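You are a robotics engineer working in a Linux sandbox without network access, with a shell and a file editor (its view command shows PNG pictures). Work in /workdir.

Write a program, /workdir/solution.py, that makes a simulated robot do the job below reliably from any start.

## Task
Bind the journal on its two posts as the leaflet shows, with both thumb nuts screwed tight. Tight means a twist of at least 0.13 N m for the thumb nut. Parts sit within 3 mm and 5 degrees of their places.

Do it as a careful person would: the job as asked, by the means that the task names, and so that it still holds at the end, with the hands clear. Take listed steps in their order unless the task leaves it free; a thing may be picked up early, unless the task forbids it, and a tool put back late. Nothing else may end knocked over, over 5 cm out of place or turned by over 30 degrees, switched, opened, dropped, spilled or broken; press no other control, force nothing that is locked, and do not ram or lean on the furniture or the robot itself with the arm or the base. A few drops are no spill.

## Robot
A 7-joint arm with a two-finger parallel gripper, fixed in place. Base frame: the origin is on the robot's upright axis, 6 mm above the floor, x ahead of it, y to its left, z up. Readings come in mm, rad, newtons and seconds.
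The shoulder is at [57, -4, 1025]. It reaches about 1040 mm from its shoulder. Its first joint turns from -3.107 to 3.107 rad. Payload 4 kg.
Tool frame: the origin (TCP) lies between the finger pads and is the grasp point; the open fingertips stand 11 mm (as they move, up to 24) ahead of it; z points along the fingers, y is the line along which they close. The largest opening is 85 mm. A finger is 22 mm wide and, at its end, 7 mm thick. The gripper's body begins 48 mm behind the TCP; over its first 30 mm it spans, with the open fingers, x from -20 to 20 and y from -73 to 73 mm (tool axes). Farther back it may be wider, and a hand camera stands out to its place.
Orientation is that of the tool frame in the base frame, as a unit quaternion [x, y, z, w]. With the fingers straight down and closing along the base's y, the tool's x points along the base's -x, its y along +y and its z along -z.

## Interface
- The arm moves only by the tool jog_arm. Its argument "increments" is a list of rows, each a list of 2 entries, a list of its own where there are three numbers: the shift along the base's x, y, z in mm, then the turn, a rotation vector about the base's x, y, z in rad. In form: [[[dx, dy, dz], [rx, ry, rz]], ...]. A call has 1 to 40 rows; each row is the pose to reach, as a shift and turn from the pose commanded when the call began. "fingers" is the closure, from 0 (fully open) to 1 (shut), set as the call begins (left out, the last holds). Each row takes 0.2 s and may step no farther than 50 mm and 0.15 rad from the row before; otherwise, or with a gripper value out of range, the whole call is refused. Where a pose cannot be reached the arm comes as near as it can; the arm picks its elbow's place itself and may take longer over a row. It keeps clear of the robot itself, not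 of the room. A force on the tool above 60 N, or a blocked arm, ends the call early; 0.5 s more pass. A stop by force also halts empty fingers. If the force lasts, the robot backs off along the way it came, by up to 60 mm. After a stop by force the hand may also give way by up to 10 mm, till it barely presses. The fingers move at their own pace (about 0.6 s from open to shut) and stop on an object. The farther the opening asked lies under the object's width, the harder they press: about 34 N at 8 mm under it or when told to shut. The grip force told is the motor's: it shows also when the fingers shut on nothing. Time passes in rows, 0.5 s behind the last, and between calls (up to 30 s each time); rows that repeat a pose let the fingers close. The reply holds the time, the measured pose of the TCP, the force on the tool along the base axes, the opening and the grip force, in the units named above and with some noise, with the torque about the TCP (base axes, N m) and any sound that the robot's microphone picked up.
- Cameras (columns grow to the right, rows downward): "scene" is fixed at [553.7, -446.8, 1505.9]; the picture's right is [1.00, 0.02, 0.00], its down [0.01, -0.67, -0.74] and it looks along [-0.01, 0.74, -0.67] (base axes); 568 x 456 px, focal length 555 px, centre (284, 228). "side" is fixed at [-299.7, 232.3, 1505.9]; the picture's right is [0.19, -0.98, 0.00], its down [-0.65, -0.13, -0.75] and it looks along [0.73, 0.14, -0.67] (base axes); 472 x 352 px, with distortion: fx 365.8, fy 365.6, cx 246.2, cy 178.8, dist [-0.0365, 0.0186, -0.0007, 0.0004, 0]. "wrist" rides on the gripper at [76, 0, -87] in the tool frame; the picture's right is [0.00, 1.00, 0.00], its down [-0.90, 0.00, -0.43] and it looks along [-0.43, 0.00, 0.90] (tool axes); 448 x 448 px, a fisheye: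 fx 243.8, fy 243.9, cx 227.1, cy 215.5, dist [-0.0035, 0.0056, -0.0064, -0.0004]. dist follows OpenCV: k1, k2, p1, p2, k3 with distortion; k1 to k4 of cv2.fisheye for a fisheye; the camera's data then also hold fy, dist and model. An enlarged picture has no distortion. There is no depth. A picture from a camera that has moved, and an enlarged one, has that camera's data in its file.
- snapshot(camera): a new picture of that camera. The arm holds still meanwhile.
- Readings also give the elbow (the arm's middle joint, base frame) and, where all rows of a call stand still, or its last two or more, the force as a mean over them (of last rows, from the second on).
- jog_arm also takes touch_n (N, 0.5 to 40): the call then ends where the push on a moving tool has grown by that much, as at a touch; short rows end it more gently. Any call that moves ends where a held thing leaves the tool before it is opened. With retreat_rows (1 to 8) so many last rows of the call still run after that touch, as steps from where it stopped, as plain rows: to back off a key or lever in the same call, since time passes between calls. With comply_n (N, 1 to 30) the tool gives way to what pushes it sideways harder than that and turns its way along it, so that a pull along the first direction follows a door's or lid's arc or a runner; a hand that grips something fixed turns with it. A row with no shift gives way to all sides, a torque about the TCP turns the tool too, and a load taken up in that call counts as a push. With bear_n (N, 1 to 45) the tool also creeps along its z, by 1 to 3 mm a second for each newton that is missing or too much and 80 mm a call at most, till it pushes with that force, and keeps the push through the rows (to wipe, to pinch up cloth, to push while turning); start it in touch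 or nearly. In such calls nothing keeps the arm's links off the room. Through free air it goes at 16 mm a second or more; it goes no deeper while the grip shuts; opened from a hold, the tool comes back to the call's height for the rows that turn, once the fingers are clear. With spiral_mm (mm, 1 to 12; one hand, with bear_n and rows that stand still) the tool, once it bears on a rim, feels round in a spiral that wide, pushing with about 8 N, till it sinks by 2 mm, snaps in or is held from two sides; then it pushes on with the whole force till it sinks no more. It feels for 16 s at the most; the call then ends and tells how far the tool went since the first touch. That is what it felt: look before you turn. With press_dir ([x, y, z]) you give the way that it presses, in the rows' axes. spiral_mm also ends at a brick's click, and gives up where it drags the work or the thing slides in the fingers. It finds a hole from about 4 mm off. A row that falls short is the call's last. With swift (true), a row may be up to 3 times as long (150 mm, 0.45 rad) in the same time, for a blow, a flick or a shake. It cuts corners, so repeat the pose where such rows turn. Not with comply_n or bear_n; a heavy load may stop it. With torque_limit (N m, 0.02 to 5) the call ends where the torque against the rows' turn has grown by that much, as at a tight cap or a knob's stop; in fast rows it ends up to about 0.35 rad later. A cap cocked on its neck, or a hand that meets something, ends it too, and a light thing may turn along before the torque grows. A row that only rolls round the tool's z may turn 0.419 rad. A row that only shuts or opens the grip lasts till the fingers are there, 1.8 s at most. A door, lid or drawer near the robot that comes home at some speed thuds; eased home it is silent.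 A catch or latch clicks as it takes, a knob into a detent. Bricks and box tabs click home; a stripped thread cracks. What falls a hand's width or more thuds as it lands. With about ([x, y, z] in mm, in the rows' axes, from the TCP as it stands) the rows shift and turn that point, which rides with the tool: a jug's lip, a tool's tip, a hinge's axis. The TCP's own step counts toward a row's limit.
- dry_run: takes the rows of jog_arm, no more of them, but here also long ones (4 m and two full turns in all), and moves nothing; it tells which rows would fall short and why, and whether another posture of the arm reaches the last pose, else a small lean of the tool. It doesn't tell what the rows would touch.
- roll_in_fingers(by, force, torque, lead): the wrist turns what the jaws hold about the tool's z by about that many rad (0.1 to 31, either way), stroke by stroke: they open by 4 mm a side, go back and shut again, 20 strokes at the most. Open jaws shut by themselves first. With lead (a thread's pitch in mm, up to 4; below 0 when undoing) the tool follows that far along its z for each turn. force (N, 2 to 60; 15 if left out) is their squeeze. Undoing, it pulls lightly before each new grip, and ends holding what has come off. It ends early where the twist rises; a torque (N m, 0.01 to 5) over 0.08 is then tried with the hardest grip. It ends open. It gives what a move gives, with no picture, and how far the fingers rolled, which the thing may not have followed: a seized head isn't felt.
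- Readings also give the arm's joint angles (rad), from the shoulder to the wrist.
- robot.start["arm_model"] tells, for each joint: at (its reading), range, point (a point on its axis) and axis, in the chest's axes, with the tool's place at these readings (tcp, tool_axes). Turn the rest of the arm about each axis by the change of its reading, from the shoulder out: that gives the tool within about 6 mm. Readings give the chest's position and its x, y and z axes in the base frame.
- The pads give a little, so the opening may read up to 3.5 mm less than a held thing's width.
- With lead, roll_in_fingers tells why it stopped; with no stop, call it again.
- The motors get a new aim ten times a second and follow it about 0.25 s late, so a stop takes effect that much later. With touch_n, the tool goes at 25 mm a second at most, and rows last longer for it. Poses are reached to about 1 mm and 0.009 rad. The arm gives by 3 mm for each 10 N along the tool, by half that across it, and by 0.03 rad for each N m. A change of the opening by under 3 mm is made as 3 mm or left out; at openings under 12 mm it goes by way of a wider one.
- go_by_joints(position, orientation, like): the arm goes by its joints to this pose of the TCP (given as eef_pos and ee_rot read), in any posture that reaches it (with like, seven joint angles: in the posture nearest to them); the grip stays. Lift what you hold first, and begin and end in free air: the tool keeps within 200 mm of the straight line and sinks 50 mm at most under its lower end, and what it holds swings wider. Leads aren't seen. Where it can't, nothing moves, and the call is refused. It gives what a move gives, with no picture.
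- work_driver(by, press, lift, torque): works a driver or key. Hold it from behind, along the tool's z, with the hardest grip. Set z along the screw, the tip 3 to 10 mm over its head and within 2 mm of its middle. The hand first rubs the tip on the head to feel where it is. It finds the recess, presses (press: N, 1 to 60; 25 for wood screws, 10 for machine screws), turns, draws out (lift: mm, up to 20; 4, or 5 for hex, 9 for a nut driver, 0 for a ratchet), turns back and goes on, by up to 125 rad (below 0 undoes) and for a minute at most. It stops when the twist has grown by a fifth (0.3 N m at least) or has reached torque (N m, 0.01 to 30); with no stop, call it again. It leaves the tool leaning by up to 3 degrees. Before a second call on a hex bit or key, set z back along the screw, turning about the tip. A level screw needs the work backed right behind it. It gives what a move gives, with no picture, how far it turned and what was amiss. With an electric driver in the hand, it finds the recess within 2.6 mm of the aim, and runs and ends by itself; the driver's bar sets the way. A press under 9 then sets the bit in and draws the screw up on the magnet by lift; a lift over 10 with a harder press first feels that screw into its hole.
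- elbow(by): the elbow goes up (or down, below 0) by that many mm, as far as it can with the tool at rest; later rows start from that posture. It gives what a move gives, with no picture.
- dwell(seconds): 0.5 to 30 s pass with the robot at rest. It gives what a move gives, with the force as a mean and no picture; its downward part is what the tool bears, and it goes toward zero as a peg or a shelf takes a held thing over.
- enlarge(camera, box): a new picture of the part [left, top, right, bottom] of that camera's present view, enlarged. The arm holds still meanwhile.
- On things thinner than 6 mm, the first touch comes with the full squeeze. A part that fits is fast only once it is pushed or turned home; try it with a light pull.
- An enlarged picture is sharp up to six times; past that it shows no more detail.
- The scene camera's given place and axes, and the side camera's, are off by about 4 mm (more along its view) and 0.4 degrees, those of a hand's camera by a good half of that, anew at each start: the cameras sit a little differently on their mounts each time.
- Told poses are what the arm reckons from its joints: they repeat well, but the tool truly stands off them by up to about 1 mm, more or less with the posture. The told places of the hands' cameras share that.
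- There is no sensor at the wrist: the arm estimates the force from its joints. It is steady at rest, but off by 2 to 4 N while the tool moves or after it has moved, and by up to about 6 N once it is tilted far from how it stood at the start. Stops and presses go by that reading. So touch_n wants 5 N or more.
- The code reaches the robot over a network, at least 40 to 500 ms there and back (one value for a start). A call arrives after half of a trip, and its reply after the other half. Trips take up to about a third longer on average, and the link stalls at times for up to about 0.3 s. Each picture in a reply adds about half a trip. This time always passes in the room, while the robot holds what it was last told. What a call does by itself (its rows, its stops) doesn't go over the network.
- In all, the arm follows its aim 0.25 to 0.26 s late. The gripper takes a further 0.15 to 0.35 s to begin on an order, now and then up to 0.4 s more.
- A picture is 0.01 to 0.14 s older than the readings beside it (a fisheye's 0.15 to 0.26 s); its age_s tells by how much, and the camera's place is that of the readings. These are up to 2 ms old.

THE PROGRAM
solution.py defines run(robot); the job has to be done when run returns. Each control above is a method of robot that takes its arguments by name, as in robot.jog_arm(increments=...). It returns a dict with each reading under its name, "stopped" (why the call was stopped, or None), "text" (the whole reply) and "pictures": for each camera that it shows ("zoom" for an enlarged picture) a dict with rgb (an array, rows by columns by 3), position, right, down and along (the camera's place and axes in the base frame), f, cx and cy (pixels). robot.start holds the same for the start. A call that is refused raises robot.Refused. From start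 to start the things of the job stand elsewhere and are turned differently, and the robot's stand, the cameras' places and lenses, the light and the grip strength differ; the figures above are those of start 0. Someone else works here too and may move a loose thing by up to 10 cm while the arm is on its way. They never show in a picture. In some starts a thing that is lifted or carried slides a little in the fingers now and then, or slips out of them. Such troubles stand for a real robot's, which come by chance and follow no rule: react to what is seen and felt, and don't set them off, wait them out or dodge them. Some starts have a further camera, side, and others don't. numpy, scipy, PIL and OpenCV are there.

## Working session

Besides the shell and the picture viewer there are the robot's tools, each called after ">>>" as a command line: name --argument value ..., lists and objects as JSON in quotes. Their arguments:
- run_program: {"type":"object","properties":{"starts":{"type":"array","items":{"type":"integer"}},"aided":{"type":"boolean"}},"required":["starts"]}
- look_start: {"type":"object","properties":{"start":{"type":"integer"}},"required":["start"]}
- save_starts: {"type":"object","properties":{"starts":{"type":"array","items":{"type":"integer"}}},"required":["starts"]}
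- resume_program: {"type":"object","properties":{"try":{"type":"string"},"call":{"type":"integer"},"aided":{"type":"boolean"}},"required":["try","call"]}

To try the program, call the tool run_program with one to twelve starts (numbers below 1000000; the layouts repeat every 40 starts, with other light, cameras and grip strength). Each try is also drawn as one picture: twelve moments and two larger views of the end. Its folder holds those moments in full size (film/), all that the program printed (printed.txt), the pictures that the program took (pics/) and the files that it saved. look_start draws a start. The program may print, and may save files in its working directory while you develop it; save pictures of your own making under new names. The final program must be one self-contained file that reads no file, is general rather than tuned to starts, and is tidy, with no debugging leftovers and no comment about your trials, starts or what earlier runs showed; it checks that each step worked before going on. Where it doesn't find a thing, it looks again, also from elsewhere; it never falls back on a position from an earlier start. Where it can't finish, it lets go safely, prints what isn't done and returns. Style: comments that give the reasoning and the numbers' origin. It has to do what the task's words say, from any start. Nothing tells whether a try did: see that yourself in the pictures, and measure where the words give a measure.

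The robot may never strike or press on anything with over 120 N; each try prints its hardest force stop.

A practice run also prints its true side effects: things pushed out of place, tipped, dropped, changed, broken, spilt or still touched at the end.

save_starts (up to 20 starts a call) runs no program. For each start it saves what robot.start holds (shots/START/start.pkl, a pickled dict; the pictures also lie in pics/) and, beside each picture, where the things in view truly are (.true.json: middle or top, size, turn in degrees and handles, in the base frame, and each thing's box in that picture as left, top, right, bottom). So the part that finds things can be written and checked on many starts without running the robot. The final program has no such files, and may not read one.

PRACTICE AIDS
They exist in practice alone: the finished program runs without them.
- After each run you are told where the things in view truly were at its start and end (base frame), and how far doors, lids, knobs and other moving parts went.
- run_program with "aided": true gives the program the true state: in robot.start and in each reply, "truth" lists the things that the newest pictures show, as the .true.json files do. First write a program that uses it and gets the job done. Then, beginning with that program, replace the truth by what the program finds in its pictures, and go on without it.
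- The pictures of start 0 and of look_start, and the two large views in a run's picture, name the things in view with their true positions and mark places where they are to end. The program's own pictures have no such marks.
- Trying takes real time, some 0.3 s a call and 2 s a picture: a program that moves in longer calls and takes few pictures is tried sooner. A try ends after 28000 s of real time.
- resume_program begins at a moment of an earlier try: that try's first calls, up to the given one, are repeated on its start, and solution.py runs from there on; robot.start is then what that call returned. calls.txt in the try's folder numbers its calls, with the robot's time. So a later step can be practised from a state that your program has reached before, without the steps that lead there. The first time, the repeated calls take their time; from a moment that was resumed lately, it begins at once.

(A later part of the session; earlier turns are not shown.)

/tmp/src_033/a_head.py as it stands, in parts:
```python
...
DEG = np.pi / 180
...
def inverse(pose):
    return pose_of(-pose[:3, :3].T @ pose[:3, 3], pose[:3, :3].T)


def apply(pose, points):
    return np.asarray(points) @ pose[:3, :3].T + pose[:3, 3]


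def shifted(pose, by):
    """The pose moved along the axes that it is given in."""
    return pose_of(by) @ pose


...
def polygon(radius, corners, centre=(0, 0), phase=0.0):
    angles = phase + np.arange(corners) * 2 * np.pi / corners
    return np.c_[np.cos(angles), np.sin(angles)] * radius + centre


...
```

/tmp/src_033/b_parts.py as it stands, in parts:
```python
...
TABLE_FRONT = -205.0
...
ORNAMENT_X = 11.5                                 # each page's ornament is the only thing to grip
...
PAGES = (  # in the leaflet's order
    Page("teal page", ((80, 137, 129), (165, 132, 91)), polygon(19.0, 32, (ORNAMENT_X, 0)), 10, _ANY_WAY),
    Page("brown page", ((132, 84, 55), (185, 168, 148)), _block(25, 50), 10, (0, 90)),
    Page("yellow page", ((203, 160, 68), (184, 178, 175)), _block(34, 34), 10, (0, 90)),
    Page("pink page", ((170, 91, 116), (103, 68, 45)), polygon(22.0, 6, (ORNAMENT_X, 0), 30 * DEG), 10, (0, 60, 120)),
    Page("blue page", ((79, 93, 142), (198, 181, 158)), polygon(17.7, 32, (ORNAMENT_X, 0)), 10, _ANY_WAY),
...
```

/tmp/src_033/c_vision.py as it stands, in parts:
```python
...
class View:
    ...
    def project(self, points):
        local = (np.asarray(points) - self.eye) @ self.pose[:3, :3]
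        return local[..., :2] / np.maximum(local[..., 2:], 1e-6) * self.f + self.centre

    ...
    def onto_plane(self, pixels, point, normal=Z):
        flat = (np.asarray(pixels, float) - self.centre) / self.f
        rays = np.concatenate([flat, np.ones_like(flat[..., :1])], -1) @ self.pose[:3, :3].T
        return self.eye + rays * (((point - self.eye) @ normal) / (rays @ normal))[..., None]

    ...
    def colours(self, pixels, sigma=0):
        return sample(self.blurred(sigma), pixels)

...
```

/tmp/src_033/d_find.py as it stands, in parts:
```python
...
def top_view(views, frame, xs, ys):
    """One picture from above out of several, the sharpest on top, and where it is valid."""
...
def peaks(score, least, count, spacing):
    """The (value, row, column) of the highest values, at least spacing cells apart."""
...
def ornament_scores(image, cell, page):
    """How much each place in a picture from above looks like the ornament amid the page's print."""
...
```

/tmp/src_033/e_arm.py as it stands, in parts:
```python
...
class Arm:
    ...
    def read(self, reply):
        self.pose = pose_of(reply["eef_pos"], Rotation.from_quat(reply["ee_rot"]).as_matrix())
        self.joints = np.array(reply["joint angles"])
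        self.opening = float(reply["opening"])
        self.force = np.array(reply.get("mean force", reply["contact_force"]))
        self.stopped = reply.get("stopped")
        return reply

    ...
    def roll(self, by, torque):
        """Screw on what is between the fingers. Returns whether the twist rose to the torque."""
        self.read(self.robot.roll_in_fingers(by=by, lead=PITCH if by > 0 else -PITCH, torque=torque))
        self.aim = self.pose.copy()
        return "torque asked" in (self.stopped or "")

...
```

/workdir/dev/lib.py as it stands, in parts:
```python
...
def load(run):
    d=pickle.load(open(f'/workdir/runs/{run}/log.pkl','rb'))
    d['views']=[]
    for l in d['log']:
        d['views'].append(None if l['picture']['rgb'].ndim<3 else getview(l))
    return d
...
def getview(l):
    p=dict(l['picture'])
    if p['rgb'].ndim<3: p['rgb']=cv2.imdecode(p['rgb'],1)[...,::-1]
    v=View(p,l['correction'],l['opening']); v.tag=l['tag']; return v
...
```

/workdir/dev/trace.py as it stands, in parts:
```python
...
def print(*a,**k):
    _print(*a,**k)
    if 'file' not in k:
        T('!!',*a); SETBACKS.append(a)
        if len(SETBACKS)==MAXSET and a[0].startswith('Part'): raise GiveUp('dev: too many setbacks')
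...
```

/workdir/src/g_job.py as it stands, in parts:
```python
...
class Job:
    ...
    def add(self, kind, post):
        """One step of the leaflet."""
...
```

```bash
cd /workdir; cat > dev/t2.py <<'E'
from dev.lib import *
out=pickle.load(open('/tmp/tops.pkl','rb'))
names=[p.name.split()[0] for p in PAGES]
seen=set(); ims=[]
for run,halves,pages in out:
    st=run.split('start')[1]
    if st in seen and len(pages)==6: continue
    seen.add(st)
    row=[]
    for n,p in zip(names,PAGES):
        if n not in pages: row.append('  -- '); continue
        best=0
        for xs,ys,im,cov in halves:
            s=ornament_scores(im.astype(np.float32),3,p)*cov
            g=np.dstack(np.meshgrid(xs,ys)); near=np.linalg.norm(g-pages[n],axis=2)<14
            if near.any(): best=max(best,s[near].max())
        row.append('%5.2f'%best)
    print('%-13s'%run,*row)
    if len(pages)<6:
        ims.append(np.hstack([h[2][::-1,:,::-1] for h in halves[::-1]]))
cv2.imwrite('/tmp/a.png',cv2.resize(np.vstack(ims),None,fx=2,fy=2))
E
python3 -m dev.t2
```

```text
020_start0     0.69  0.54  0.62  0.65  0.74  0.43
020_start10    0.59  0.60  0.63  0.78  0.66  0.69
020_start11    0.69  0.75  0.61  0.77  0.68  0.57
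020_start12    0.77  0.74  0.56  0.65  0.76  0.63
020_start9     0.59  0.66  0.66  0.73  0.66  0.64
021_start1     0.54  0.76  0.70  0.63  0.66  0.60
021_start13    0.65  0.71  0.43  0.79  0.65  0.51
021_start16    0.57  0.50  0.45  0.63  0.54  0.51
021_start3     0.49  0.77  0.42  0.73  0.65  0.60
021_start4     0.60  0.70  0.57  0.72  0.75  0.48
021_start6     0.55  0.46  0.56  0.47  0.50  0.54
023_start14    0.74  0.61  0.51  0.49  0.68  0.66
023_start15    0.47  0.47   --   0.41  0.69  0.67
023_start17    0.54  0.59  0.41  0.67  0.69  0.59
023_start18    0.70  0.76  0.63  0.80  0.77  0.37
023_start19    0.74  0.76  0.56  0.65  0.76  0.41
023_start20    0.65  0.51  0.59  0.52  0.73  0.53
023_start21    0.69  0.74  0.63  0.73  0.77  0.57
023_start22    0.56  0.67  0.65  0.77  0.55  0.69
023_start23    0.72  0.54  0.61  0.68  0.78  0.57
023_start53    0.51  0.54  0.38  0.56  0.67  0.62
023_start8     0.70  0.50  0.44  0.57  0.73  0.25
028_start42    0.77  0.65  0.58  0.62  0.62  0.71
028_start44    0.70  0.72  0.47  0.51  0.71  0.65
028_start45    0.70  0.69  0.61  0.79  0.75   -- 
028_start47    0.69  0.52  0.58  0.63  0.70  0.56
028_start48    0.68  0.67  0.53  0.82  0.62  0.59
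028_start54    0.67  0.65  0.49  0.81  0.71  0.64
028_start59    0.69  0.69  0.59  0.74  0.72  0.63
028_start62    0.70  0.57  0.63  0.63  0.74  0.42
032_start88    0.64  0.62  0.46  0.65  0.67  0.16
032_start96    0.58  0.77  0.65  0.79  0.73  0.69
032_start99    0.70  0.73  0.55  0.75  0.68  0.47
033_start122   0.75  0.54  0.50  0.70  0.79  0.41
033_start127   0.62  0.46  0.53  0.54  0.56  0.61
033_start133   0.65  0.67  0.60  0.67  0.69  0.51
033_start138   0.48  0.70  0.41  0.64  0.60  0.50
033_start24    0.73  0.51  0.54  0.69  0.63  0.51
033_start25    0.60  0.72  0.52  0.73  0.71  0.66
033_start26    0.69  0.41  0.42  0.60  0.74   -- 
033_start27    0.76  0.52  0.49  0.68  0.65  0.38
033_start28    0.63  0.76  0.59  0.78  0.74  0.47
033_start29    0.64  0.69  0.66  0.66  0.65  0.56
034_start64    0.46  0.59  0.33  0.54  0.61  0.42
034_start66    0.68  0.56  0.60  0.65  0.76  0.50
034_start69    0.70  0.63  0.48  0.52  0.65  0.56
035_start100   0.71  0.63  0.64  0.56  0.74  0.54
035_start104   0.65  0.58  0.52  0.69  0.71   -- 
035_start105   0.60  0.57  0.57  0.79  0.73  0.49
035_start107   0.71  0.69  0.64  0.80  0.66  0.53
035_start108   0.77  0.51  0.45  0.62  0.75  0.55
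035_start109   0.77  0.67  0.57  0.67  0.69  0.61
035_start131   0.61  0.65  0.58  0.58  0.53  0.65
035_start135   0.71  0.48  0.36  0.63  0.75   -- 
```

View /tmp/a.png

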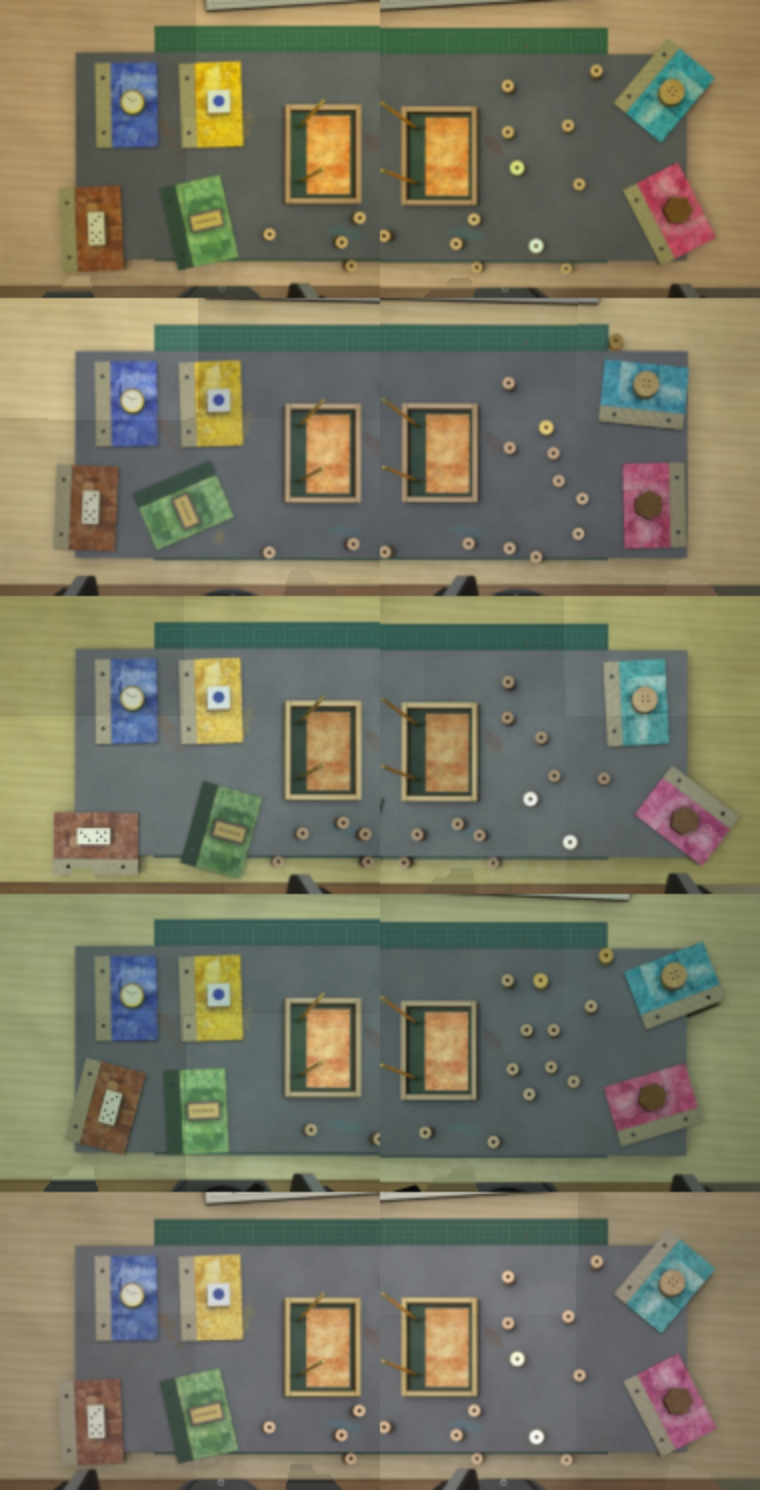

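```bash
cd /workdir; cat > dev/t3.py <<'E'
from dev.lib import *
out=pickle.load(open('/tmp/tops.pkl','rb'))
names=[p.name.split()[0] for p in PAGES]
extra={'023_start15':('yellow',(-158,79)),'028_start45':('front',(-205,-88)),'033_start26':('front',(-142,-126)),'035_start104':('front',(-180,-96)),'035_start135':('front',(-177,-107))}
seen={}
for run,halves,pages in out:
    if run in extra: pages[extra[run][0]]=np.array(extra[run][1],float)
    seen[run.split('start')[1]]=(run,halves,pages)
pickle.dump(list(seen.values()),open('/tmp/tops2.pkl','wb'))
E1=np.array([1,-1,0])/2**.5; E2=np.array([1,1,-2])/6**.5
def hs(c):
    l=np.log(np.asarray(c,float)+10); return np.degrees(np.arctan2(l@E2,l@E1)),np.hypot(l@E1,l@E2),l.mean(-1)
import matplotlib
E
cat >> dev/t3.py <<'E'
E
sed -i '/^import matplotlib/d' dev/t3.py; cat >> dev/t3.py <<'E'
canvas=np.full((900,900,3),255,np.uint8)
for n,p in zip(names,PAGES):
    R=[];M=[]
    for run,halves,pages in seen.values():
        xs,ys,im,cov=min(halves,key=lambda h:abs(h[0].mean()-pages[n][0]))
        g=np.dstack(np.meshgrid(xs,ys)); r=np.linalg.norm(g-pages[n],axis=2)
        R.append(np.median(im[(r>26)&(r<34)],0)); M.append(np.exp(np.log(im[r<14]+10.).mean(0))-10)
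    R=np.array(R);M=np.array(M)
    for lab,C,ref in (('print',R,p.colours[0]),('orn',M,p.colours[1])):
        h,s,b=hs(C); h0=hs(ref)[0]; h=(h-h0+180)%360-180+h0
        print(n,lab,'ref',np.round(hs(ref),2),'hue',np.percentile(h,[0,50,100]).round(),'sat',np.percentile(s,[0,50,100]).round(2),'b',np.percentile(b,[0,50,100]).round(2),'median',np.median(C,0).round())
    d=np.log(M+10)-np.log(R+10)
    print('   diff',d.mean(0),d.std(0),'norm',np.percentile(np.linalg.norm(d,axis=1),[0,50,100]))
E
python3 -m dev.t3
```

```text
teal print ref [-155.98    0.38    4.81] hue [-192. -157. -138.] sat [0.11 0.35 0.55] b [4.63 4.9  5.16] median [ 92. 150. 140.]
teal orn ref [67.88  0.39  4.91] hue [53. 69. 82.] sat [0.26 0.4  0.62] b [4.68 4.98 5.2 ] median [179. 140.  99.]
   diff [ 0.6  -0.03 -0.34] [0.12 0.04 0.1 ] norm [0.52 0.71 0.99]
brown print ref [58.15  0.55  4.56] hue [39. 54. 70.] sat [0.35 0.53 0.75] b [4.34 4.63 4.92] median [140.  90.  61.]
brown orn ref [64.39  0.15  5.17] hue [ 49.  75. 115.] sat [0.07 0.16 0.28] b [4.98 5.26 5.45] median [202. 185. 157.]
   diff [0.32 0.68 0.84] [0.04 0.05 0.08] norm [0.99 1.12 1.26]
yellow print ref [77.65  0.75  4.95] hue [69. 79. 87.] sat [0.51 0.74 1.32] b [4.72 5.02 5.24] median [218. 176.  74.]
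yellow orn ref [49.45  0.03  5.24] hue [-130. -106.  218.] sat [0.04 0.14 0.22] b [4.91 5.15 5.33] median [149. 161. 185.]
   diff [-0.34 -0.09  0.85] [0.04 0.03 0.17] norm [0.68 0.91 1.55]
pink print ref [7.71 0.41 4.88] hue [-10.   9.  36.] sat [0.28 0.4  0.54] b [4.72 4.95 5.22] median [182.  99. 125.]
pink orn ref [59.02  0.51  4.36] hue [48. 62. 76.] sat [0.36 0.5  0.78] b [4.24 4.46 4.74] median [110.  77.  52.]
   diff [-0.45 -0.22 -0.81] [0.02 0.04 0.06] norm [0.82 0.95 1.12]
blue print ref [-105.31    0.39    4.72] hue [-123. -110.  -92.] sat [0.19 0.35 0.48] b [4.65 4.87 5.09] median [ 94. 113. 161.]
blue orn ref [66.64  0.15  5.24] hue [ 52.  79. 113.] sat [0.08 0.15 0.27] b [5.1  5.34 5.51] median [219. 205. 173.]
   diff [0.76 0.55 0.07] [0.06 0.03 0.05] norm [0.82 0.95 1.04]
front print ref [118.47   0.38   4.66] hue [ 65. 119. 141.] sat [0.23 0.34 0.57] b [4.38 4.7  4.98] median [100. 131.  76.]
front orn ref [76.14  0.62  4.77] hue [63. 76. 84.] sat [0.3 0.5 0.7] b [4.57 4.91 5.2 ] median [169. 143.  82.]
   diff [0.48 0.08 0.07] [0.06 0.03 0.07] norm [0.27 0.5  0.6 ]
```

```bash
cd /workdir; cat > dev/t4.py <<'E'
from dev.lib import *
out=pickle.load(open('/tmp/tops2.pkl','rb'))
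names=[p.name.split()[0] for p in PAGES]
def fields(image,cell,off):
    light=np.log(image.astype(np.float32)+off)
    steps=np.arange(-int(14/cell),int(14/cell)+1)*cell
    disc=np.float32(np.hypot(*np.meshgrid(steps,steps))<14)
    middle=cv2.filter2D(light,-1,disc/disc.sum())
    patch=cv2.GaussianBlur(light,(0,0),2.5/cell)
    around=np.array([np.roll(patch,o,(0,1)) for o in np.round(polygon(30/cell,16)).astype(int)])
    return middle,around
def score(middle,around,pr,orn,k,w):
    d,e=middle-around,orn-pr
    off=around-pr; b=off.mean(-1,keepdims=True)
    return np.exp(-((d-e)**2).sum(-1)/(k*np.linalg.norm(d,axis=-1)*np.linalg.norm(e)+1e-9)-(((off-b)/w)**2).sum(-1)-(b[...,0]/1.0)**2).mean(0)
for off,k,w in ((40,0.5,0.4),(40,0.3,0.4),(40,0.5,0.3),(20,0.5,0.5)):
    F=[[fields(h[2],3,off) for h in halves] for _,halves,_ in out]
    print(off,k,w)
    for n,p in zip(names,PAGES):
        R=[];M=[]
        for (run,halves,pages),f in zip(out,F):
            i=int(np.argmin([abs(h[0].mean()-pages[n][0]) for h in halves])); xs,ys,im,cov=halves[i]
            r,c=np.abs(ys-pages[n][1]).argmin(),np.abs(xs-pages[n][0]).argmin()
            M.append(f[i][0][r,c]); R.append(f[i][1][:,r,c].mean(0))
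        pr=np.median(R,0); orn=pr+np.median(np.array(M)-R,0)
        T=[];FA=[];O=[];D=[]
        for (run,halves,pages),f in zip(out,F):
            t=fa=o=0
            for (xs,ys,im,cov),(m,a) in zip(halves,f):
                s=score(m,a,pr,orn,k,w)*cov
                g=np.dstack(np.meshgrid(xs,ys)); dist=np.linalg.norm(g-pages[n],axis=2)
                if (dist<20).any() and s[dist<20].max()>t: t=s[dist<20].max(); dd=dist[dist<40][s[dist<40].argmax()]
                other=np.min([np.linalg.norm(g-q,axis=2) for nn,q in pages.items() if nn!=n],0)<30
                fa=max(fa,s[(dist>40)&~other].max()); o=max(o,s[other].max())
            T.append(t);FA.append(fa);O.append(o);D.append(dd)
        print('  %-6s'%n,(np.exp(pr)-off).round(),(np.exp(orn)-off).round(),'true',np.sort(T)[:3],np.median(T).round(2),'false',np.median(FA).round(2),np.sort(FA)[-2:],'other',np.sort(O)[-1:],'d',np.sort(D)[-2:])
E
time python3 -m dev.t4
```

```text
40 0.5 0.4
  teal   [ 92. 147. 136.] [176. 144. 100.] true [0.48 0.57 0.59] 0.71 false 0.31 [0.36 0.39] other [0.44] d [10.16 10.24]
  brown  [137.  92.  66.] [195. 187. 158.] true [0.69 0.74 0.79] 0.89 false 0.36 [0.47 0.48] other [0.26] d [4.2  4.21]
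  yellow [215. 174.  79.] [155. 162. 181.] true [0.51 0.67 0.7 ] 0.83 false 0.19 [0.32 0.48] other [0.3] d [8.7  9.49]
  pink   [176.  97. 122.] [110.  76.  49.] true [0.78 0.78 0.78] 0.86 false 0.32 [0.49 0.52] other [0.3] d [8.5  9.52]
  blue   [ 98. 116. 161.] [212. 204. 171.] true [0.69 0.7  0.7 ] 0.74 false 0.35 [0.49 0.5 ] other [0.33] d [7.47 7.7 ]
  front  [ 99. 129.  78.] [169. 142.  83.] true [0.32 0.56 0.57] 0.75 false 0.36 [0.49 0.76] other [0.41] d [ 6.32 13.96]
40 0.3 0.4
  teal   [ 92. 147. 136.] [176. 144. 100.] true [0.39 0.46 0.47] 0.62 false 0.28 [0.33 0.37] other [0.34] d [11.3  11.46]
  brown  [137.  92.  66.] [195. 187. 158.] true [0.65 0.71 0.75] 0.86 false 0.3 [0.4  0.43] other [0.19] d [ 4.21 16.28]
  yellow [215. 174.  79.] [155. 162. 181.] true [0.44 0.61 0.64] 0.79 false 0.16 [0.25 0.41] other [0.23] d [8.53 9.49]
  pink   [176.  97. 122.] [110.  76.  49.] true [0.72 0.74 0.74] 0.82 false 0.27 [0.41 0.46] other [0.21] d [8.5  9.52]
  blue   [ 98. 116. 161.] [212. 204. 171.] true [0.61 0.61 0.61] 0.67 false 0.29 [0.42 0.45] other [0.28] d [7.95 8.25]
  front  [ 99. 129.  78.] [169. 142.  83.] true [0.24 0.44 0.47] 0.67 false 0.31 [0.46 0.67] other [0.35] d [ 6.4  13.96]
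40 0.5 0.3
  teal   [ 92. 147. 136.] [176. 144. 100.] true [0.45 0.52 0.55] 0.68 false 0.29 [0.34 0.38] other [0.33] d [10.11 10.24]
  brown  [137.  92.  66.] [195. 187. 158.] true [0.63 0.67 0.7 ] 0.86 false 0.33 [0.43 0.46] other [0.23] d [4.2  4.21]
  yellow [215. 174.  79.] [155. 162. 181.] true [0.42 0.58 0.62] 0.79 false 0.17 [0.29 0.46] other [0.29] d [8.7  9.49]
  pink   [176.  97. 122.] [110.  76.  49.] true [0.69 0.7  0.71] 0.83 false 0.22 [0.36 0.42] other [0.23] d [8.5  9.52]
  blue   [ 98. 116. 161.] [212. 204. 171.] true [0.65 0.66 0.67] 0.72 false 0.3 [0.35 0.36] other [0.27] d [7.7  7.95]
  front  [ 99. 129.  78.] [169. 142.  83.] true [0.25 0.5  0.53] 0.72 false 0.3 [0.46 0.74] other [0.34] d [6.32 7.39]
20 0.5 0.5
  teal   [ 91. 147. 136.] [176. 144. 100.] true [0.49 0.58 0.59] 0.7 false 0.32 [0.36 0.39] other [0.46] d [10.16 10.24]
  brown  [137.  92.  65.] [195. 186. 157.] true [0.7  0.75 0.76] 0.87 false 0.37 [0.47 0.49] other [0.27] d [ 5.76 16.28]
  yellow [214. 174.  78.] [154. 161. 183.] true [0.5  0.68 0.7 ] 0.83 false 0.19 [0.33 0.48] other [0.3] d [8.7  9.49]
  pink   [175.  96. 122.] [110.  76.  50.] true [0.79 0.79 0.8 ] 0.87 false 0.36 [0.54 0.54] other [0.32] d [8.5  9.52]
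  blue   [ 97. 116. 160.] [212. 204. 171.] true [0.69 0.69 0.69] 0.74 false 0.37 [0.51 0.53] other [0.34] d [7.47 7.7 ]
  front  [ 99. 129.  78.] [168. 142.  83.] true [0.33 0.55 0.57] 0.75 false 0.37 [0.51 0.75] other [0.41] d [ 7.28 13.96]
real	1m42.960s
user	1m38.648s
sys	0m4.392s
```

```bash
cd /workdir; python3 - <<'E'
s=open('dev/t4.py').read()
s=s.replace("return np.exp(-((d-e)**2).sum(-1)/(k*np.linalg.norm(d,axis=-1)*np.linalg.norm(e)+1e-9)-(((off-b)/w)**2).sum(-1)-(b[...,0]/1.0)**2).mean(0)",
"return np.exp(-(((d-e)**2).sum(-1)/(k*np.linalg.norm(d,axis=-1)*np.linalg.norm(e)+1e-9)+(((off-b)/w)**2).sum(-1)+(b[...,0]/1.0)**2).clip(0,4).mean(0))")
s=s.replace("((40,0.5,0.4),(40,0.3,0.4),(40,0.5,0.3),(20,0.5,0.5))","((40,0.5,0.4),(40,0.8,0.4))")
s=s.replace("'d',np.sort(D)[-2:])","'d',np.sort(D)[-2:],out[np.argmin(T)][0])")
open('dev/t4.py','w').write(s)
E
time python3 -m dev.t4
```

```text
40 0.5 0.4
  teal   [ 92. 147. 136.] [176. 144. 100.] true [0.36 0.45 0.51] 0.65 false 0.17 [0.31 0.34] other [0.42] d [9.12 9.34] 027_start3
  brown  [137.  92.  66.] [195. 187. 158.] true [0.48 0.73 0.74] 0.88 false 0.24 [0.42 0.46] other [0.1] d [5.02 5.76] 023_start23
  yellow [215. 174.  79.] [155. 162. 181.] true [0.4  0.62 0.63] 0.81 false 0.08 [0.17 0.21] other [0.16] d [8.38 9.49] 023_start15
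  pink   [176.  97. 122.] [110.  76.  49.] true [0.76 0.76 0.76] 0.85 false 0.26 [0.42 0.47] other [0.19] d [8.5  9.52] 027_start1
  blue   [ 98. 116. 161.] [212. 204. 171.] true [0.58 0.59 0.6 ] 0.71 false 0.27 [0.49 0.5 ] other [0.25] d [5.22 5.61] 035_start131
  front  [ 99. 129.  78.] [169. 142.  83.] true [0.18 0.48 0.48] 0.69 false 0.31 [0.48 0.68] other [0.3] d [ 9.85 13.96] 032_start88
40 0.8 0.4
  teal   [ 92. 147. 136.] [176. 144. 100.] true [0.49 0.57 0.62] 0.74 false 0.27 [0.43 0.45] other [0.5] d [9.12 9.34] 027_start3
  brown  [137.  92.  66.] [195. 187. 158.] true [0.52 0.76 0.8 ] 0.9 false 0.32 [0.49 0.53] other [0.17] d [5.02 5.76] 023_start23
  yellow [215. 174.  79.] [155. 162. 181.] true [0.45 0.67 0.69] 0.85 false 0.11 [0.24 0.27] other [0.3] d [8.53 9.49] 023_start15
  pink   [176.  97. 122.] [110.  76.  49.] true [0.79 0.8  0.8 ] 0.88 false 0.32 [0.5  0.53] other [0.26] d [8.5  9.52] 028_start44
  blue   [ 98. 116. 161.] [212. 204. 171.] true [0.68 0.69 0.7 ] 0.79 false 0.34 [0.53 0.53] other [0.36] d [5.16 5.22] 035_start131
  front  [ 99. 129.  78.] [169. 142.  83.] true [0.22 0.59 0.61] 0.78 false 0.42 [0.58 0.78] other [0.39] d [ 9.85 13.96] 032_start88
real	0m52.403s
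user	0m48.220s
sys	0m4.316s
```

```bash
cd /workdir; grep -m2 "^survey" runs/032_start88/trace.txt | grep -o "front [^;]*"; cat > dev/t5.py <<'E'
from dev.lib import *
import re,os
out=[]
for f in sorted(glob.glob('runs/*/log.pkl')):
    run=f.split('/')[1]
    if int(run[:3])<19: continue
    tr=open(f'runs/{run}/trace.txt').read(); d=None
    for m in re.finditer(r'^survey\[c(\d+) v(\d+).*',tr,re.M):
        pages={}
        for n,p,y,t in re.findall(r'(teal|brown|yellow|pink|blue|front) \[([^\]]*)\] y(-?\d+) t([\d.]+)',m[0]):
            p=np.array(p.split(),float); a=float(y)*DEG
            if float(t)>8 or abs(p[2]-3)>6: pages[n]=(p+ORNAMENT_X*np.array([np.cos(a),np.sin(a),0])+Z*9,float(t))
        if not pages: continue
        d=d or load(run); B=d['B']
        idx=[i for i,l in enumerate(d['log'][:int(m[2])+1]) if l['tag'].endswith('survey')][-8:]
        if len(idx)<8: continue
        ys=np.arange(TABLE_FRONT - 10, 230, 3.)
        for n,(p,t) in pages.items():
            halves=[]
            for ii in (idx[:4],idx[4:]):
                ts=[getview(d['log'][i]) for i in ii]
                x=200*np.sign(apply(inverse(B),ts[-1].eye)[0]); xs=np.arange(x-285,x+285,3.)
                image,cov=top_view(ts,shifted(B,Z*13),xs,ys)
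                q=apply(inverse(B),ts[-1].onto_plane(ts[-1].project(apply(B,p)),B[:3,3]+Z*13))[:2]
                halves.append((xs,ys,image.astype(np.uint8),cov,q))
            out.append((run,n,p,t,halves))
print(len(out))
pickle.dump(out,open('/tmp/tops3.pkl','wb'))
E
time python3 -m dev.t5
cat > dev/t6.py <<'E'
from dev.lib import *
out=pickle.load(open('/tmp/tops3.pkl','rb'))
names=[p.name.split()[0] for p in PAGES]
C=dict(teal=((92,147,136),(176,144,100)),brown=((137,92,66),(195,187,158)),yellow=((215,174,79),(155,162,181)),pink=((176,97,122),(110,76,49)),blue=((98,116,161),(212,204,171)),front=((99,129,78),(169,142,83)))
def costs(image,cell,n,k=0.5,w=0.4):
    light=np.log(image.astype(np.float32)+40); pr,orn=np.log(np.array(C[n])+40)
    steps=np.arange(-int(14/cell),int(14/cell)+1)*cell
    disc=np.float32(np.hypot(*np.meshgrid(steps,steps))<14)
    middle=cv2.filter2D(light,-1,disc/disc.sum())
    patch=cv2.GaussianBlur(light,(0,0),2.5/cell)
    around=np.array([np.roll(patch,o,(0,1)) for o in np.round(polygon(30/cell,16)).astype(int)])
    d,e=middle-around,orn-pr
    off=around-pr; b=off.mean(-1,keepdims=True)
    return ((d-e)**2).sum(-1)/(k*np.linalg.norm(d,axis=-1)*np.linalg.norm(e)+1e-9)+(((off-b)/w)**2).sum(-1)+(b[...,0]/1.0)**2
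for run,n,p,t,halves in out:
    res=[[] for _ in range(3)]
    for xs,ys,im,cov,q in halves:
        c=costs(im,3,n)
        for k,s in enumerate((ornament_scores(im.astype(np.float32),3,PAGES[names.index(n)]),np.exp(-c).mean(0),np.exp(-c.clip(0,4).mean(0)))):
            r=[(round(float(v),2),i) for i,(v,a,b) in enumerate(peaks(s*cov,0.05,8,14)) if np.hypot(xs[b]-q[0],ys[a]-q[1])<16]
            res[k].append('%.2f#%d'%r[0] if r else '  --  ')
    print('%-13s %-6s z%3.0f t%3.0f'%(run,n,p[2],t),' | '.join(' '.join(r) for r in res))
E
time python3 -m dev.t6
```

```text
front [ 35.1 -37.9  81.6] y-92 t27.2 e0
front [-164.1 -133.8    3.6] y-99 t1.0 e0
213
020_start12   teal   z 10 t 12 0.77#0   --   | 0.77#0   --   | 0.74#0   --  
020_start12   pink   z 10 t 18 0.65#0   --   | 0.83#0   --   | 0.82#0   --  
020_start12   brown  z  9 t 12   --   0.74#0 |   --   0.93#0 |   --   0.92#0
020_start12   brown  z  9 t 12   --   0.63#0 |   --   0.86#0 |   --   0.85#0
020_start12   teal   z 10 t 12 0.73#0   --   | 0.76#0   --   | 0.71#0   --  
020_start12   pink   z  9 t 18 0.65#0   --   | 0.82#0   --   | 0.80#0   --  
020_start13   pink   z 10 t 12 0.79#0   --   | 0.89#0   --   | 0.88#0   --  
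020_start13   teal   z 10 t 11 0.66#0   --   | 0.66#0   --   | 0.59#0   --  
020_start9    teal   z 11 t 13 0.59#0   --   | 0.74#0   --   | 0.71#0   --  
021_start1    teal   z  9 t 14 0.54#0   --   | 0.64#0   --   | 0.56#0   --  
021_start12   teal   z 10 t 11 0.76#0   --   | 0.77#0   --   | 0.74#0   --  
021_start12   pink   z 10 t 18 0.65#0   --   | 0.83#0   --   | 0.81#0   --  
021_start12   brown  z  8 t 12   --   0.73#0 |   --   0.93#0 |   --   0.93#0
021_start13   pink   z 10 t 12 0.79#0   --   | 0.89#0   --   | 0.88#0   --  
021_start13   teal   z 10 t 11 0.65#0   --   | 0.66#0   --   | 0.58#0   --  
021_start16   teal   z 14 t 17 0.57#0   --   | 0.63#0   --   | 0.45#0   --  
021_start3    pink   z 11 t 13 0.73#0   --   | 0.82#0   --   | 0.80#0   --  
021_start3    teal   z 12 t 17 0.49#0   --   | 0.49#0   --   | 0.36#0   --  
021_start3    pink   z 11 t 13   --   0.75#0 |   --   0.83#0 |   --   0.81#0
021_start4    pink   z 11 t 14 0.72#0   --   | 0.85#0   --   | 0.84#0   --  
021_start6    brown  z 10 t 13   --   0.46#0 |   --   0.73#0 |   --   0.73#0
022_start12   pink   z 11 t 18 0.62#0   --   | 0.79#0   --   | 0.77#0   --  
022_start12   teal   z 20 t  9 0.45#0   --   | 0.44#0   --   | 0.33#0   --  
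022_start12   brown  z 10 t 12   --   0.73#0 |   --   0.93#0 |   --   0.93#0
022_start13   pink   z 10 t 12 0.73#0   --   | 0.88#0   --   | 0.88#0   --  
022_start13   teal   z 13 t 11 0.38#0   --   | 0.38#0   --   | 0.13#2   --  
022_start13   yellow z 32 t  6   --   0.21#7 | 0.09#4   --   |   --     --  
022_start13   front  z 10 t 31   --     --   |   --     --   |   --     --  
023_start19   brown  z  9 t 12   --   0.76#0 |   --   0.94#0 |   --   0.94#0
023_start19   brown  z  9 t 12   --   0.76#0 |   --   0.94#0 |   --   0.94#0
023_start19   brown  z  9 t 12   --   0.76#0 |   --   0.94#0 |   --   0.94#0
023_start20   brown  z  8 t 12   --   0.51#0 |   --   0.80#0 |   --   0.79#0
023_start21   pink   z 12 t 12 0.73#0   --   | 0.85#0   --   | 0.83#0   --  
023_start21   pink   z -5 t  1 0.66#0   --   | 0.84#0   --   | 0.83#0   --  
023_start23   brown  z 12 t 17   --   0.54#0 |   --   0.69#0 |   --   0.48#0
023_start23   teal   z 21 t  0 0.71#0 0.68#0 | 0.78#0 0.77#0 | 0.74#0 0.72#0
023_start23   brown  z 12 t 17   --   0.55#0 |   --   0.70#0 |   --   0.49#0
023_start53   pink   z 10 t 12 0.56#0   --   | 0.81#0   --   | 0.80#0   --  
023_start53   teal   z 11 t 11 0.51#0   --   | 0.63#0   --   | 0.59#0   --  
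023_start9    teal   z 11 t 13 0.59#0   --   | 0.74#0   --   | 0.71#0   --  
026_start18   blue   z115 t 67   --     --   |   --     --   |   --   0.12#1
026_start18   blue   z 52 t 60 0.44#0   --   | 0.52#0   --   | 0.44#0   --  
027_start0    blue   z 56 t 59   --   0.52#0 |   --   0.55#0 |   --   0.46#0
027_start0    blue   z 58 t 51 0.62#0 0.15#5 | 0.63#0   --   |   --     --  
027_start0    blue   z 57 t 52 0.70#0   --   | 0.69#0   --   | 0.66#0   --  
027_start1    teal   z  9 t 14 0.56#0   --   | 0.65#0   --   | 0.59#0   --  
027_start1    teal   z 65 t 50 0.54#0 0.57#0 | 0.63#0 0.65#0 | 0.61#0 0.62#0
027_start1    teal   z 57 t 54 0.44#0   --   | 0.54#0 0.12#7 | 0.50#0   --  
027_start1    teal   z 59 t 60 0.36#0   --   | 0.49#0   --   | 0.41#0   --  
027_start1    teal   z 20 t  2 0.66#0 0.66#0 | 0.72#0 0.31#1 | 0.66#0 0.11#2
027_start1    teal   z 20 t  2 0.64#0 0.64#0 | 0.38#0 0.67#0 | 0.14#2 0.60#0
027_start1    teal   z 20 t  2 0.67#0 0.69#0 | 0.37#0 0.78#0 | 0.12#2 0.73#0
027_start19   brown  z  9 t 12   --   0.75#0 |   --   0.94#0 |   --   0.94#0
027_start22   teal   z 20 t  1 0.53#0 0.55#0 | 0.70#0 0.68#0 | 0.64#0 0.60#0
027_start22   teal   z 20 t  0 0.52#0 0.58#0 | 0.71#0 0.69#0 | 0.64#0 0.62#0
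027_start22   teal   z 56 t 50 0.45#0   --   | 0.53#0   --   | 0.47#0   --  
027_start3    pink   z 11 t 13 0.73#0   --   | 0.82#0   --   | 0.80#0   --  
027_start3    teal   z 12 t 17 0.49#0   --   | 0.48#0   --   | 0.36#0   --  
027_start3    pink   z 10 t 13 0.75#0   --   | 0.82#0   --   | 0.81#0   --  
027_start3    teal   z 22 t  2 0.59#0 0.66#0 | 0.71#0 0.64#0 | 0.68#0 0.61#0
027_start3    pink   z 10 t 13   --   0.71#0 |   --   0.84#0 |   --   0.82#0
027_start3    teal   z 22 t  2 0.58#0 0.60#0 | 0.58#0 0.62#0 | 0.49#0 0.59#0
027_start3    pink   z 10 t 13 0.75#0   --   | 0.82#0   --   | 0.81#0   --  
027_start3    teal   z 22 t  2 0.66#0   --   | 0.70#0   --   | 0.68#0   --  
027_start3    pink   z 11 t 13 0.73#0   --   | 0.81#0   --   | 0.80#0   --  
027_start3    teal   z 22 t  2 0.59#0 0.58#0 | 0.66#0 0.38#0 | 0.64#0 0.14#5
027_start3    pink   z 11 t 13   --   0.74#0 |   --   0.83#0 |   --   0.81#0
027_start3    teal   z 22 t  2 0.29#0 0.57#0 |   --   0.60#0 |   --   0.55#0
027_start3    pink   z 11 t 13   --   0.72#0 |   --   0.83#0 |   --   0.82#0
027_start3    teal   z 22 t  2 0.68#0 0.67#0 | 0.36#0 0.72#0 | 0.13#4 0.69#0
027_start4    pink   z 11 t 14 0.71#0   --   | 0.85#0   --   | 0.83#0   --  
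027_start8    blue   z 42 t 29 0.70#0 0.50#0 | 0.70#0 0.58#0 | 0.67#0 0.48#0
027_start8    blue   z 41 t 26 0.74#0 0.47#0 | 0.74#0 0.53#0 | 0.72#0 0.36#0
028_start42   yellow z 63 t 41 0.55#0 0.31#0 | 0.76#0 0.31#0 | 0.68#0 0.11#0
028_start42   blue   z 83 t 22 0.44#0 0.51#0 | 0.64#0 0.62#0 | 0.58#0 0.51#0
028_start42   front  z 75 t 16 0.49#0   --   | 0.54#0 0.42#1 | 0.39#0 0.25#1
028_start44   pink   z 11 t 14 0.51#0   --   | 0.78#0   --   | 0.76#0   --  
028_start44   teal   z 37 t 31 0.64#0 0.38#0 | 0.66#0 0.46#0 | 0.63#0 0.32#0
028_start44   pink   z 11 t 14 0.53#0   --   | 0.78#0   --   | 0.77#0   --  
028_start44   pink   z 10 t 14 0.50#0   --   | 0.78#0   --   | 0.76#0   --  
028_start44   pink   z 10 t 14   --   0.48#0 |   --   0.74#0 |   --   0.73#0
028_start44   pink   z 11 t 14 0.49#0   --   | 0.78#0   --   | 0.76#0   --  
028_start44   pink   z 11 t 14   --   0.47#0 |   --   0.74#0 |   --   0.73#0
028_start44   pink   z 10 t 14 0.52#0   --   | 0.78#0   --   | 0.77#0   --  
028_start44   pink   z 10 t 14   --   0.46#0 |   --   0.73#0 |   --   0.72#0
028_start44   pink   z 11 t 14 0.50#0   --   | 0.78#0   --   | 0.77#0   --  
028_start44   pink   z 11 t 14   --   0.47#0 |   --   0.74#0 |   --   0.72#0
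028_start44   pink   z 11 t 14 0.50#0   --   | 0.80#0   --   | 0.79#0   --  
028_start44   pink   z 10 t 14 0.52#0   --   | 0.78#0   --   | 0.77#0   --  
028_start44   pink   z 10 t 14   --   0.48#0 |   --   0.74#0 |   --   0.73#0
028_start44   pink   z 10 t 14   --   0.48#0 |   --   0.79#0 |   --   0.78#0
028_start44   pink   z 11 t 14 0.51#0   --   | 0.78#0   --   | 0.77#0   --  
028_start44   pink   z 11 t 14   --   0.50#0 |   --   0.74#0 |   --   0.73#0
028_start44   pink   z 11 t 14   --   0.51#0 |   --   0.80#0 |   --   0.79#0
028_start44   pink   z 10 t 14 0.50#0   --   | 0.78#0   --   | 0.77#0   --  
028_start44   pink   z 10 t 14   --   0.49#0 |   --   0.74#0 |   --   0.73#0
028_start44   pink   z 10 t 14   --   0.50#0 |   --   0.80#0 |   --   0.79#0
028_start45   brown  z 74 t 22 0.64#0 0.42#0 |   --   0.63#0 | 0.50#0 0.46#0
028_start45   yellow z 75 t 45 0.37#0 0.24#0 |   --   0.29#0 | 0.45#0 0.14#0
028_start45   pink   z 69 t 31 0.66#0 0.50#0 |   --   0.63#0 | 0.37#0 0.55#0
028_start45   blue   z 68 t  0 0.79#0 0.71#0 | 0.82#0 0.70#0 | 0.80#0 0.63#0
028_start47   pink   z 11 t 11 0.63#0   --   | 0.82#0   --   | 0.79#0   --  
028_start47   pink   z 11 t 11 0.60#0   --   | 0.82#0   --   | 0.79#0   --  
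028_start47   pink   z 11 t 11   --   0.60#0 |   --   0.83#0 |   --   0.81#0
028_start47   pink   z 39 t 34 0.59#0 0.37#0 | 0.73#0 0.53#0 | 0.68#0 0.47#0
028_start47   front  z 50 t 34 0.45#0 0.37#0 | 0.29#2   --   | 0.14#3   --  
028_start48   brown  z 68 t 17 0.54#0 0.56#0 | 0.74#0 0.76#0 | 0.55#0 0.64#0
028_start48   yellow z 24 t 14 0.54#0 0.41#0 | 0.78#0 0.13#2 | 0.74#0   --  
028_start48   pink   z 68 t 30 0.62#0 0.52#0 |   --   0.64#0 |   --   0.56#0
028_start48   front  z 52 t 38 0.62#0 0.60#0 | 0.57#0 0.60#0 | 0.45#0 0.47#0
028_start54   brown  z 45 t 28 0.53#0 0.34#0 | 0.79#0 0.52#0 | 0.66#0 0.42#0
028_start54   yellow z 93 t  0 0.43#0 0.41#0 | 0.71#0 0.67#0 | 0.70#0 0.62#0
028_start54   pink   z 53 t  0 0.79#0 0.74#0 | 0.89#0 0.85#0 | 0.88#0 0.84#0
028_start54   front  z 85 t 12   --   0.45#0 |   --   0.55#0 |   --   0.37#0
028_start59   brown  z 10 t 12   --   0.69#0 |   --   0.89#0 |   --   0.89#0
028_start59   brown  z 10 t 12   --   0.69#0 |   --   0.89#0 |   --   0.89#0
028_start59   brown  z 10 t 12 0.66#0   --   | 0.87#0   --   | 0.87#0   --  
028_start59   brown  z 10 t 12   --   0.57#0 |   --   0.86#0 |   --   0.86#0
028_start59   brown  z 10 t 12 0.63#0   --   | 0.87#0   --   | 0.86#0   --  
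028_start59   brown  z 22 t  2 0.69#0   --   | 0.88#0   --   | 0.88#0   --  
028_start59   brown  z 22 t  2   --   0.63#0 |   --   0.86#0 |   --   0.85#0
028_start59   yellow z 54 t 64   --   0.31#0 |   --   0.53#0 |   --   0.41#0
028_start59   blue   z 78 t 22 0.65#0 0.54#0 | 0.74#0 0.71#0 | 0.70#0 0.67#0
028_start59   front  z 52 t 35 0.29#1 0.30#0 | 0.50#0 0.41#0 | 0.39#0 0.29#0
028_start62   brown  z 69 t 58 0.56#0   --   | 0.74#0   --   | 0.61#0   --  
028_start62   yellow z 32 t 22 0.61#0 0.50#0 | 0.83#0 0.69#0 | 0.80#0 0.65#0
028_start62   yellow z 65 t 39 0.54#0 0.27#0 | 0.75#0 0.35#0 | 0.68#0 0.12#0
028_start62   pink   z 69 t 18 0.56#0 0.50#0 | 0.66#0 0.80#0 | 0.44#0 0.79#0
028_start62   blue   z 87 t 24 0.62#0 0.50#0 | 0.70#0 0.61#0 | 0.62#0 0.42#0
028_start62   blue   z 51 t 50   --   0.58#0 |   --   0.61#0 |   --   0.57#0
030_start44   pink   z 10 t 14   --   0.50#0 |   --   0.78#0 |   --   0.77#0
030_start44   pink   z 10 t 14 0.49#0   --   | 0.74#0   --   | 0.73#0   --  
032_start88   front  z 91 t 27 0.21#0   --   |   --     --   |   --     --  
032_start96   teal   z 12 t 18 0.58#0   --   | 0.63#0   --   | 0.51#0   --  
032_start96   teal   z 11 t 18   --   0.59#0 |   --   0.63#0 |   --   0.51#0
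032_start96   teal   z 14 t 17   --   0.58#0 |   --   0.62#0 |   --   0.51#0
032_start99   brown  z 11 t 12   --   0.73#0 |   --   0.89#0 |   --   0.89#0
032_start99   brown  z 10 t 12 0.73#0   --   | 0.90#0   --   | 0.89#0   --  
032_start99   brown  z 10 t 12   --   0.72#0 |   --   0.88#0 |   --   0.87#0
032_start99   brown  z 10 t 12 0.74#0   --   | 0.90#0   --   | 0.89#0   --  
033_start127  pink   z 10 t 11 0.54#0   --   | 0.78#0   --   | 0.76#0   --  
033_start127  pink   z 10 t 11 0.50#0   --   | 0.77#0   --   | 0.75#0   --  
033_start127  pink   z 10 t 11 0.46#0   --   | 0.76#0   --   | 0.74#0   --  
033_start127  pink   z 10 t 11 0.45#0   --   | 0.76#0   --   | 0.74#0   --  
033_start133  pink   z  9 t 12 0.67#0   --   | 0.86#0   --   | 0.85#0   --  
033_start133  teal   z 10 t 11 0.65#0   --   | 0.68#0   --   | 0.65#0   --  
033_start25   teal   z 11 t 10 0.60#0   --   | 0.66#0   --   | 0.62#0   --  
033_start29   pink   z 12 t 13 0.66#0   --   | 0.84#0   --   | 0.83#0   --  
033_start29   brown  z 11 t 12   --   0.69#0 |   --   0.89#0 |   --   0.89#0
033_start29   pink   z 13 t 12 0.66#0   --   | 0.84#0   --   | 0.83#0   --  
033_start29   brown  z 10 t 12   --   0.73#0 |   --   0.90#0 |   --   0.90#0
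033_start29   brown  z 10 t 12 0.72#0   --   | 0.90#0   --   | 0.90#0   --  
033_start29   teal   z 21 t  0 0.67#0 0.72#0 | 0.64#0 0.72#0 | 0.60#0 0.68#0
033_start29   pink   z 12 t 13   --   0.64#0 |   --   0.84#0 |   --   0.82#0
034_start69   pink   z 12 t 12 0.52#0   --   | 0.85#0   --   | 0.83#0   --  
034_start69   brown  z  9 t 12   --   0.63#0 |   --   0.87#0 |   --   0.87#0
034_start69   pink   z 12 t 12 0.65#0   --   | 0.87#0   --   | 0.86#0   --  
034_start69   brown  z  9 t 12   --   0.57#0 |   --   0.85#0 |   --   0.85#0
035_start100  brown  z  9 t 12   --   0.63#0 |   --   0.87#0 |   --   0.87#0
035_start100  teal   z 40 t 23 0.69#0 0.49#0 | 0.72#0 0.59#0 | 0.69#0 0.52#0
035_start100  brown  z  9 t 12   --   0.63#0 |   --   0.87#0 |   --   0.87#0
035_start100  brown  z 27 t  7 0.42#0 0.52#0 | 0.79#0 0.83#0 | 0.77#0 0.82#0
035_start100  front  z 91 t 14   --   0.56#0 |   --   0.59#0 |   --   0.39#0
035_start104  teal   z 41 t 30 0.65#0 0.46#0 | 0.66#0 0.50#0 | 0.62#0 0.35#0
035_start104  yellow z 44 t  1 0.48#0 0.43#0 | 0.82#0 0.78#0 | 0.80#0 0.76#0
035_start104  pink   z 38 t 18 0.69#0 0.60#0 | 0.87#0 0.81#0 | 0.86#0 0.80#0
035_start104  blue   z 68 t  0 0.72#0 0.65#0 | 0.80#0 0.71#0 | 0.78#0 0.67#0
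035_start105  teal   z 10 t 11 0.60#0   --   | 0.63#0   --   | 0.55#0   --  
035_start105  teal   z 56 t 50 0.50#0   --   | 0.54#0   --   | 0.50#0   --  
035_start105  yellow z 38 t 12 0.57#0 0.60#0 | 0.79#0 0.83#0 | 0.76#0 0.80#0
035_start105  pink   z 69 t 31 0.64#0 0.51#0 |   --   0.58#0 | 0.33#2 0.50#0
035_start105  blue   z 87 t 19   --   0.66#0 |   --   0.73#0 | 0.36#1 0.71#0
035_start105  front  z 83 t 12   --   0.49#0 |   --     --   |   --     --  
035_start107  front  z 90 t 27 0.22#1   --   |   --     --   |   --     --  
035_start107  brown  z 69 t 18 0.53#0 0.53#0 |   --   0.72#0 | 0.56#0 0.69#0
035_start107  brown  z 69 t 18   --     --   |   --     --   |   --     --  
035_start107  yellow z 33 t 15 0.57#0 0.46#0 | 0.81#0 0.78#0 | 0.80#0 0.75#0
035_start107  pink   z 31 t 24 0.72#0   --   | 0.85#0   --   | 0.84#0   --  
035_start107  blue   z 51 t 27 0.62#0 0.51#0 | 0.81#0 0.65#0 | 0.79#0 0.54#0
035_start107  blue   z 69 t  0 0.61#0 0.52#0 | 0.79#0 0.70#0 | 0.77#0 0.56#0
035_start107  blue   z 67 t  0 0.63#0 0.51#0 | 0.79#0 0.66#0 | 0.77#0 0.41#0
035_start107  front  z 87 t 12   --   0.51#0 |   --   0.56#0 |   --   0.38#0
035_start108  brown  z 67 t 37 0.54#0 0.31#6 | 0.75#0 0.46#0 | 0.62#0 0.23#0
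035_start108  pink   z 72 t 28 0.53#0 0.42#0 |   --   0.68#0 |   --   0.61#0
035_start109  pink   z 12 t 12 0.67#0   --   | 0.88#0   --   | 0.87#0   --  
035_start109  brown  z  9 t 12   --   0.67#0 |   --   0.91#0 |   --   0.91#0
035_start109  pink   z 12 t 12 0.67#0   --   | 0.88#0   --   | 0.87#0   --  
035_start109  teal   z 51 t 45 0.63#0 0.24#3 | 0.57#0 0.21#4 | 0.53#0   --  
035_start109  brown  z  9 t 12   --   0.68#0 |   --   0.91#0 |   --   0.90#0
035_start109  pink   z 12 t 12 0.67#0   --   | 0.88#0   --   | 0.87#0   --  
035_start109  brown  z  8 t 12   --   0.68#0 |   --   0.91#0 |   --   0.91#0
035_start109  pink   z 12 t 12 0.66#0   --   | 0.88#0   --   | 0.87#0   --  
035_start109  brown  z 26 t  6 0.41#0 0.55#0 | 0.80#0 0.86#0 | 0.78#0 0.85#0
035_start109  pink   z 12 t 12 0.67#0   --   | 0.88#0   --   | 0.87#0   --  
035_start109  yellow z 67 t 39   --   0.35#0 |   --   0.39#0 | 0.60#0 0.18#0
035_start109  pink   z 12 t 12   --   0.63#0 |   --   0.88#0 |   --   0.87#0
035_start109  front  z 44 t 45 0.31#0   --   | 0.48#0   --   | 0.43#0   --  
035_start131  teal   z 57 t 54 0.50#0   --   | 0.55#0   --   | 0.43#0   --  
035_start131  brown  z 72 t 52 0.50#0 0.52#0 | 0.62#0 0.73#0 | 0.42#0 0.69#0
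035_start131  yellow z 76 t 45 0.47#0 0.29#3 | 0.69#0 0.29#0 | 0.61#0 0.14#0
035_start131  pink   z 50 t 12 0.62#0 0.57#0 | 0.87#0 0.76#0 | 0.87#0 0.65#0
035_start131  blue   z 57 t 45 0.61#0 0.60#0 | 0.83#0 0.76#0 | 0.78#0 0.73#0
035_start131  front  z 44 t 55 0.19#0   --   | 0.47#0   --   | 0.41#0   --  
035_start135  teal   z 22 t  1 0.62#0 0.64#0 | 0.68#0 0.67#0 | 0.62#0 0.58#0
035_start135  brown  z 64 t 48 0.56#0   --   | 0.76#0 0.27#3 | 0.63#0 0.14#1
035_start135  brown  z 64 t 48   --     --   |   --     --   |   --     --  
035_start135  brown  z 64 t 48   --     --   |   --     --   |   --   0.58#0
035_start135  brown  z 32 t  9 0.49#0 0.33#0 | 0.83#0 0.74#0 | 0.81#0 0.67#0
035_start135  brown  z 32 t  9   --     --   |   --     --   |   --     --  
035_start135  brown  z 32 t  9 0.59#0 0.49#0 | 0.89#0 0.83#0 | 0.88#0 0.82#0
035_start135  brown  z 30 t  9 0.51#0 0.33#0 | 0.84#0 0.74#0 | 0.82#0 0.65#0
035_start135  brown  z 30 t  9   --     --   |   --     --   |   --     --  
035_start135  brown  z 30 t  9 0.61#0 0.51#0 | 0.89#0 0.85#0 | 0.89#0 0.84#0
real	0m50.742s
user	0m49.349s
sys	0m0.934s

real	0m20.046s
user	0m19.980s
sys	0m0.116s
```

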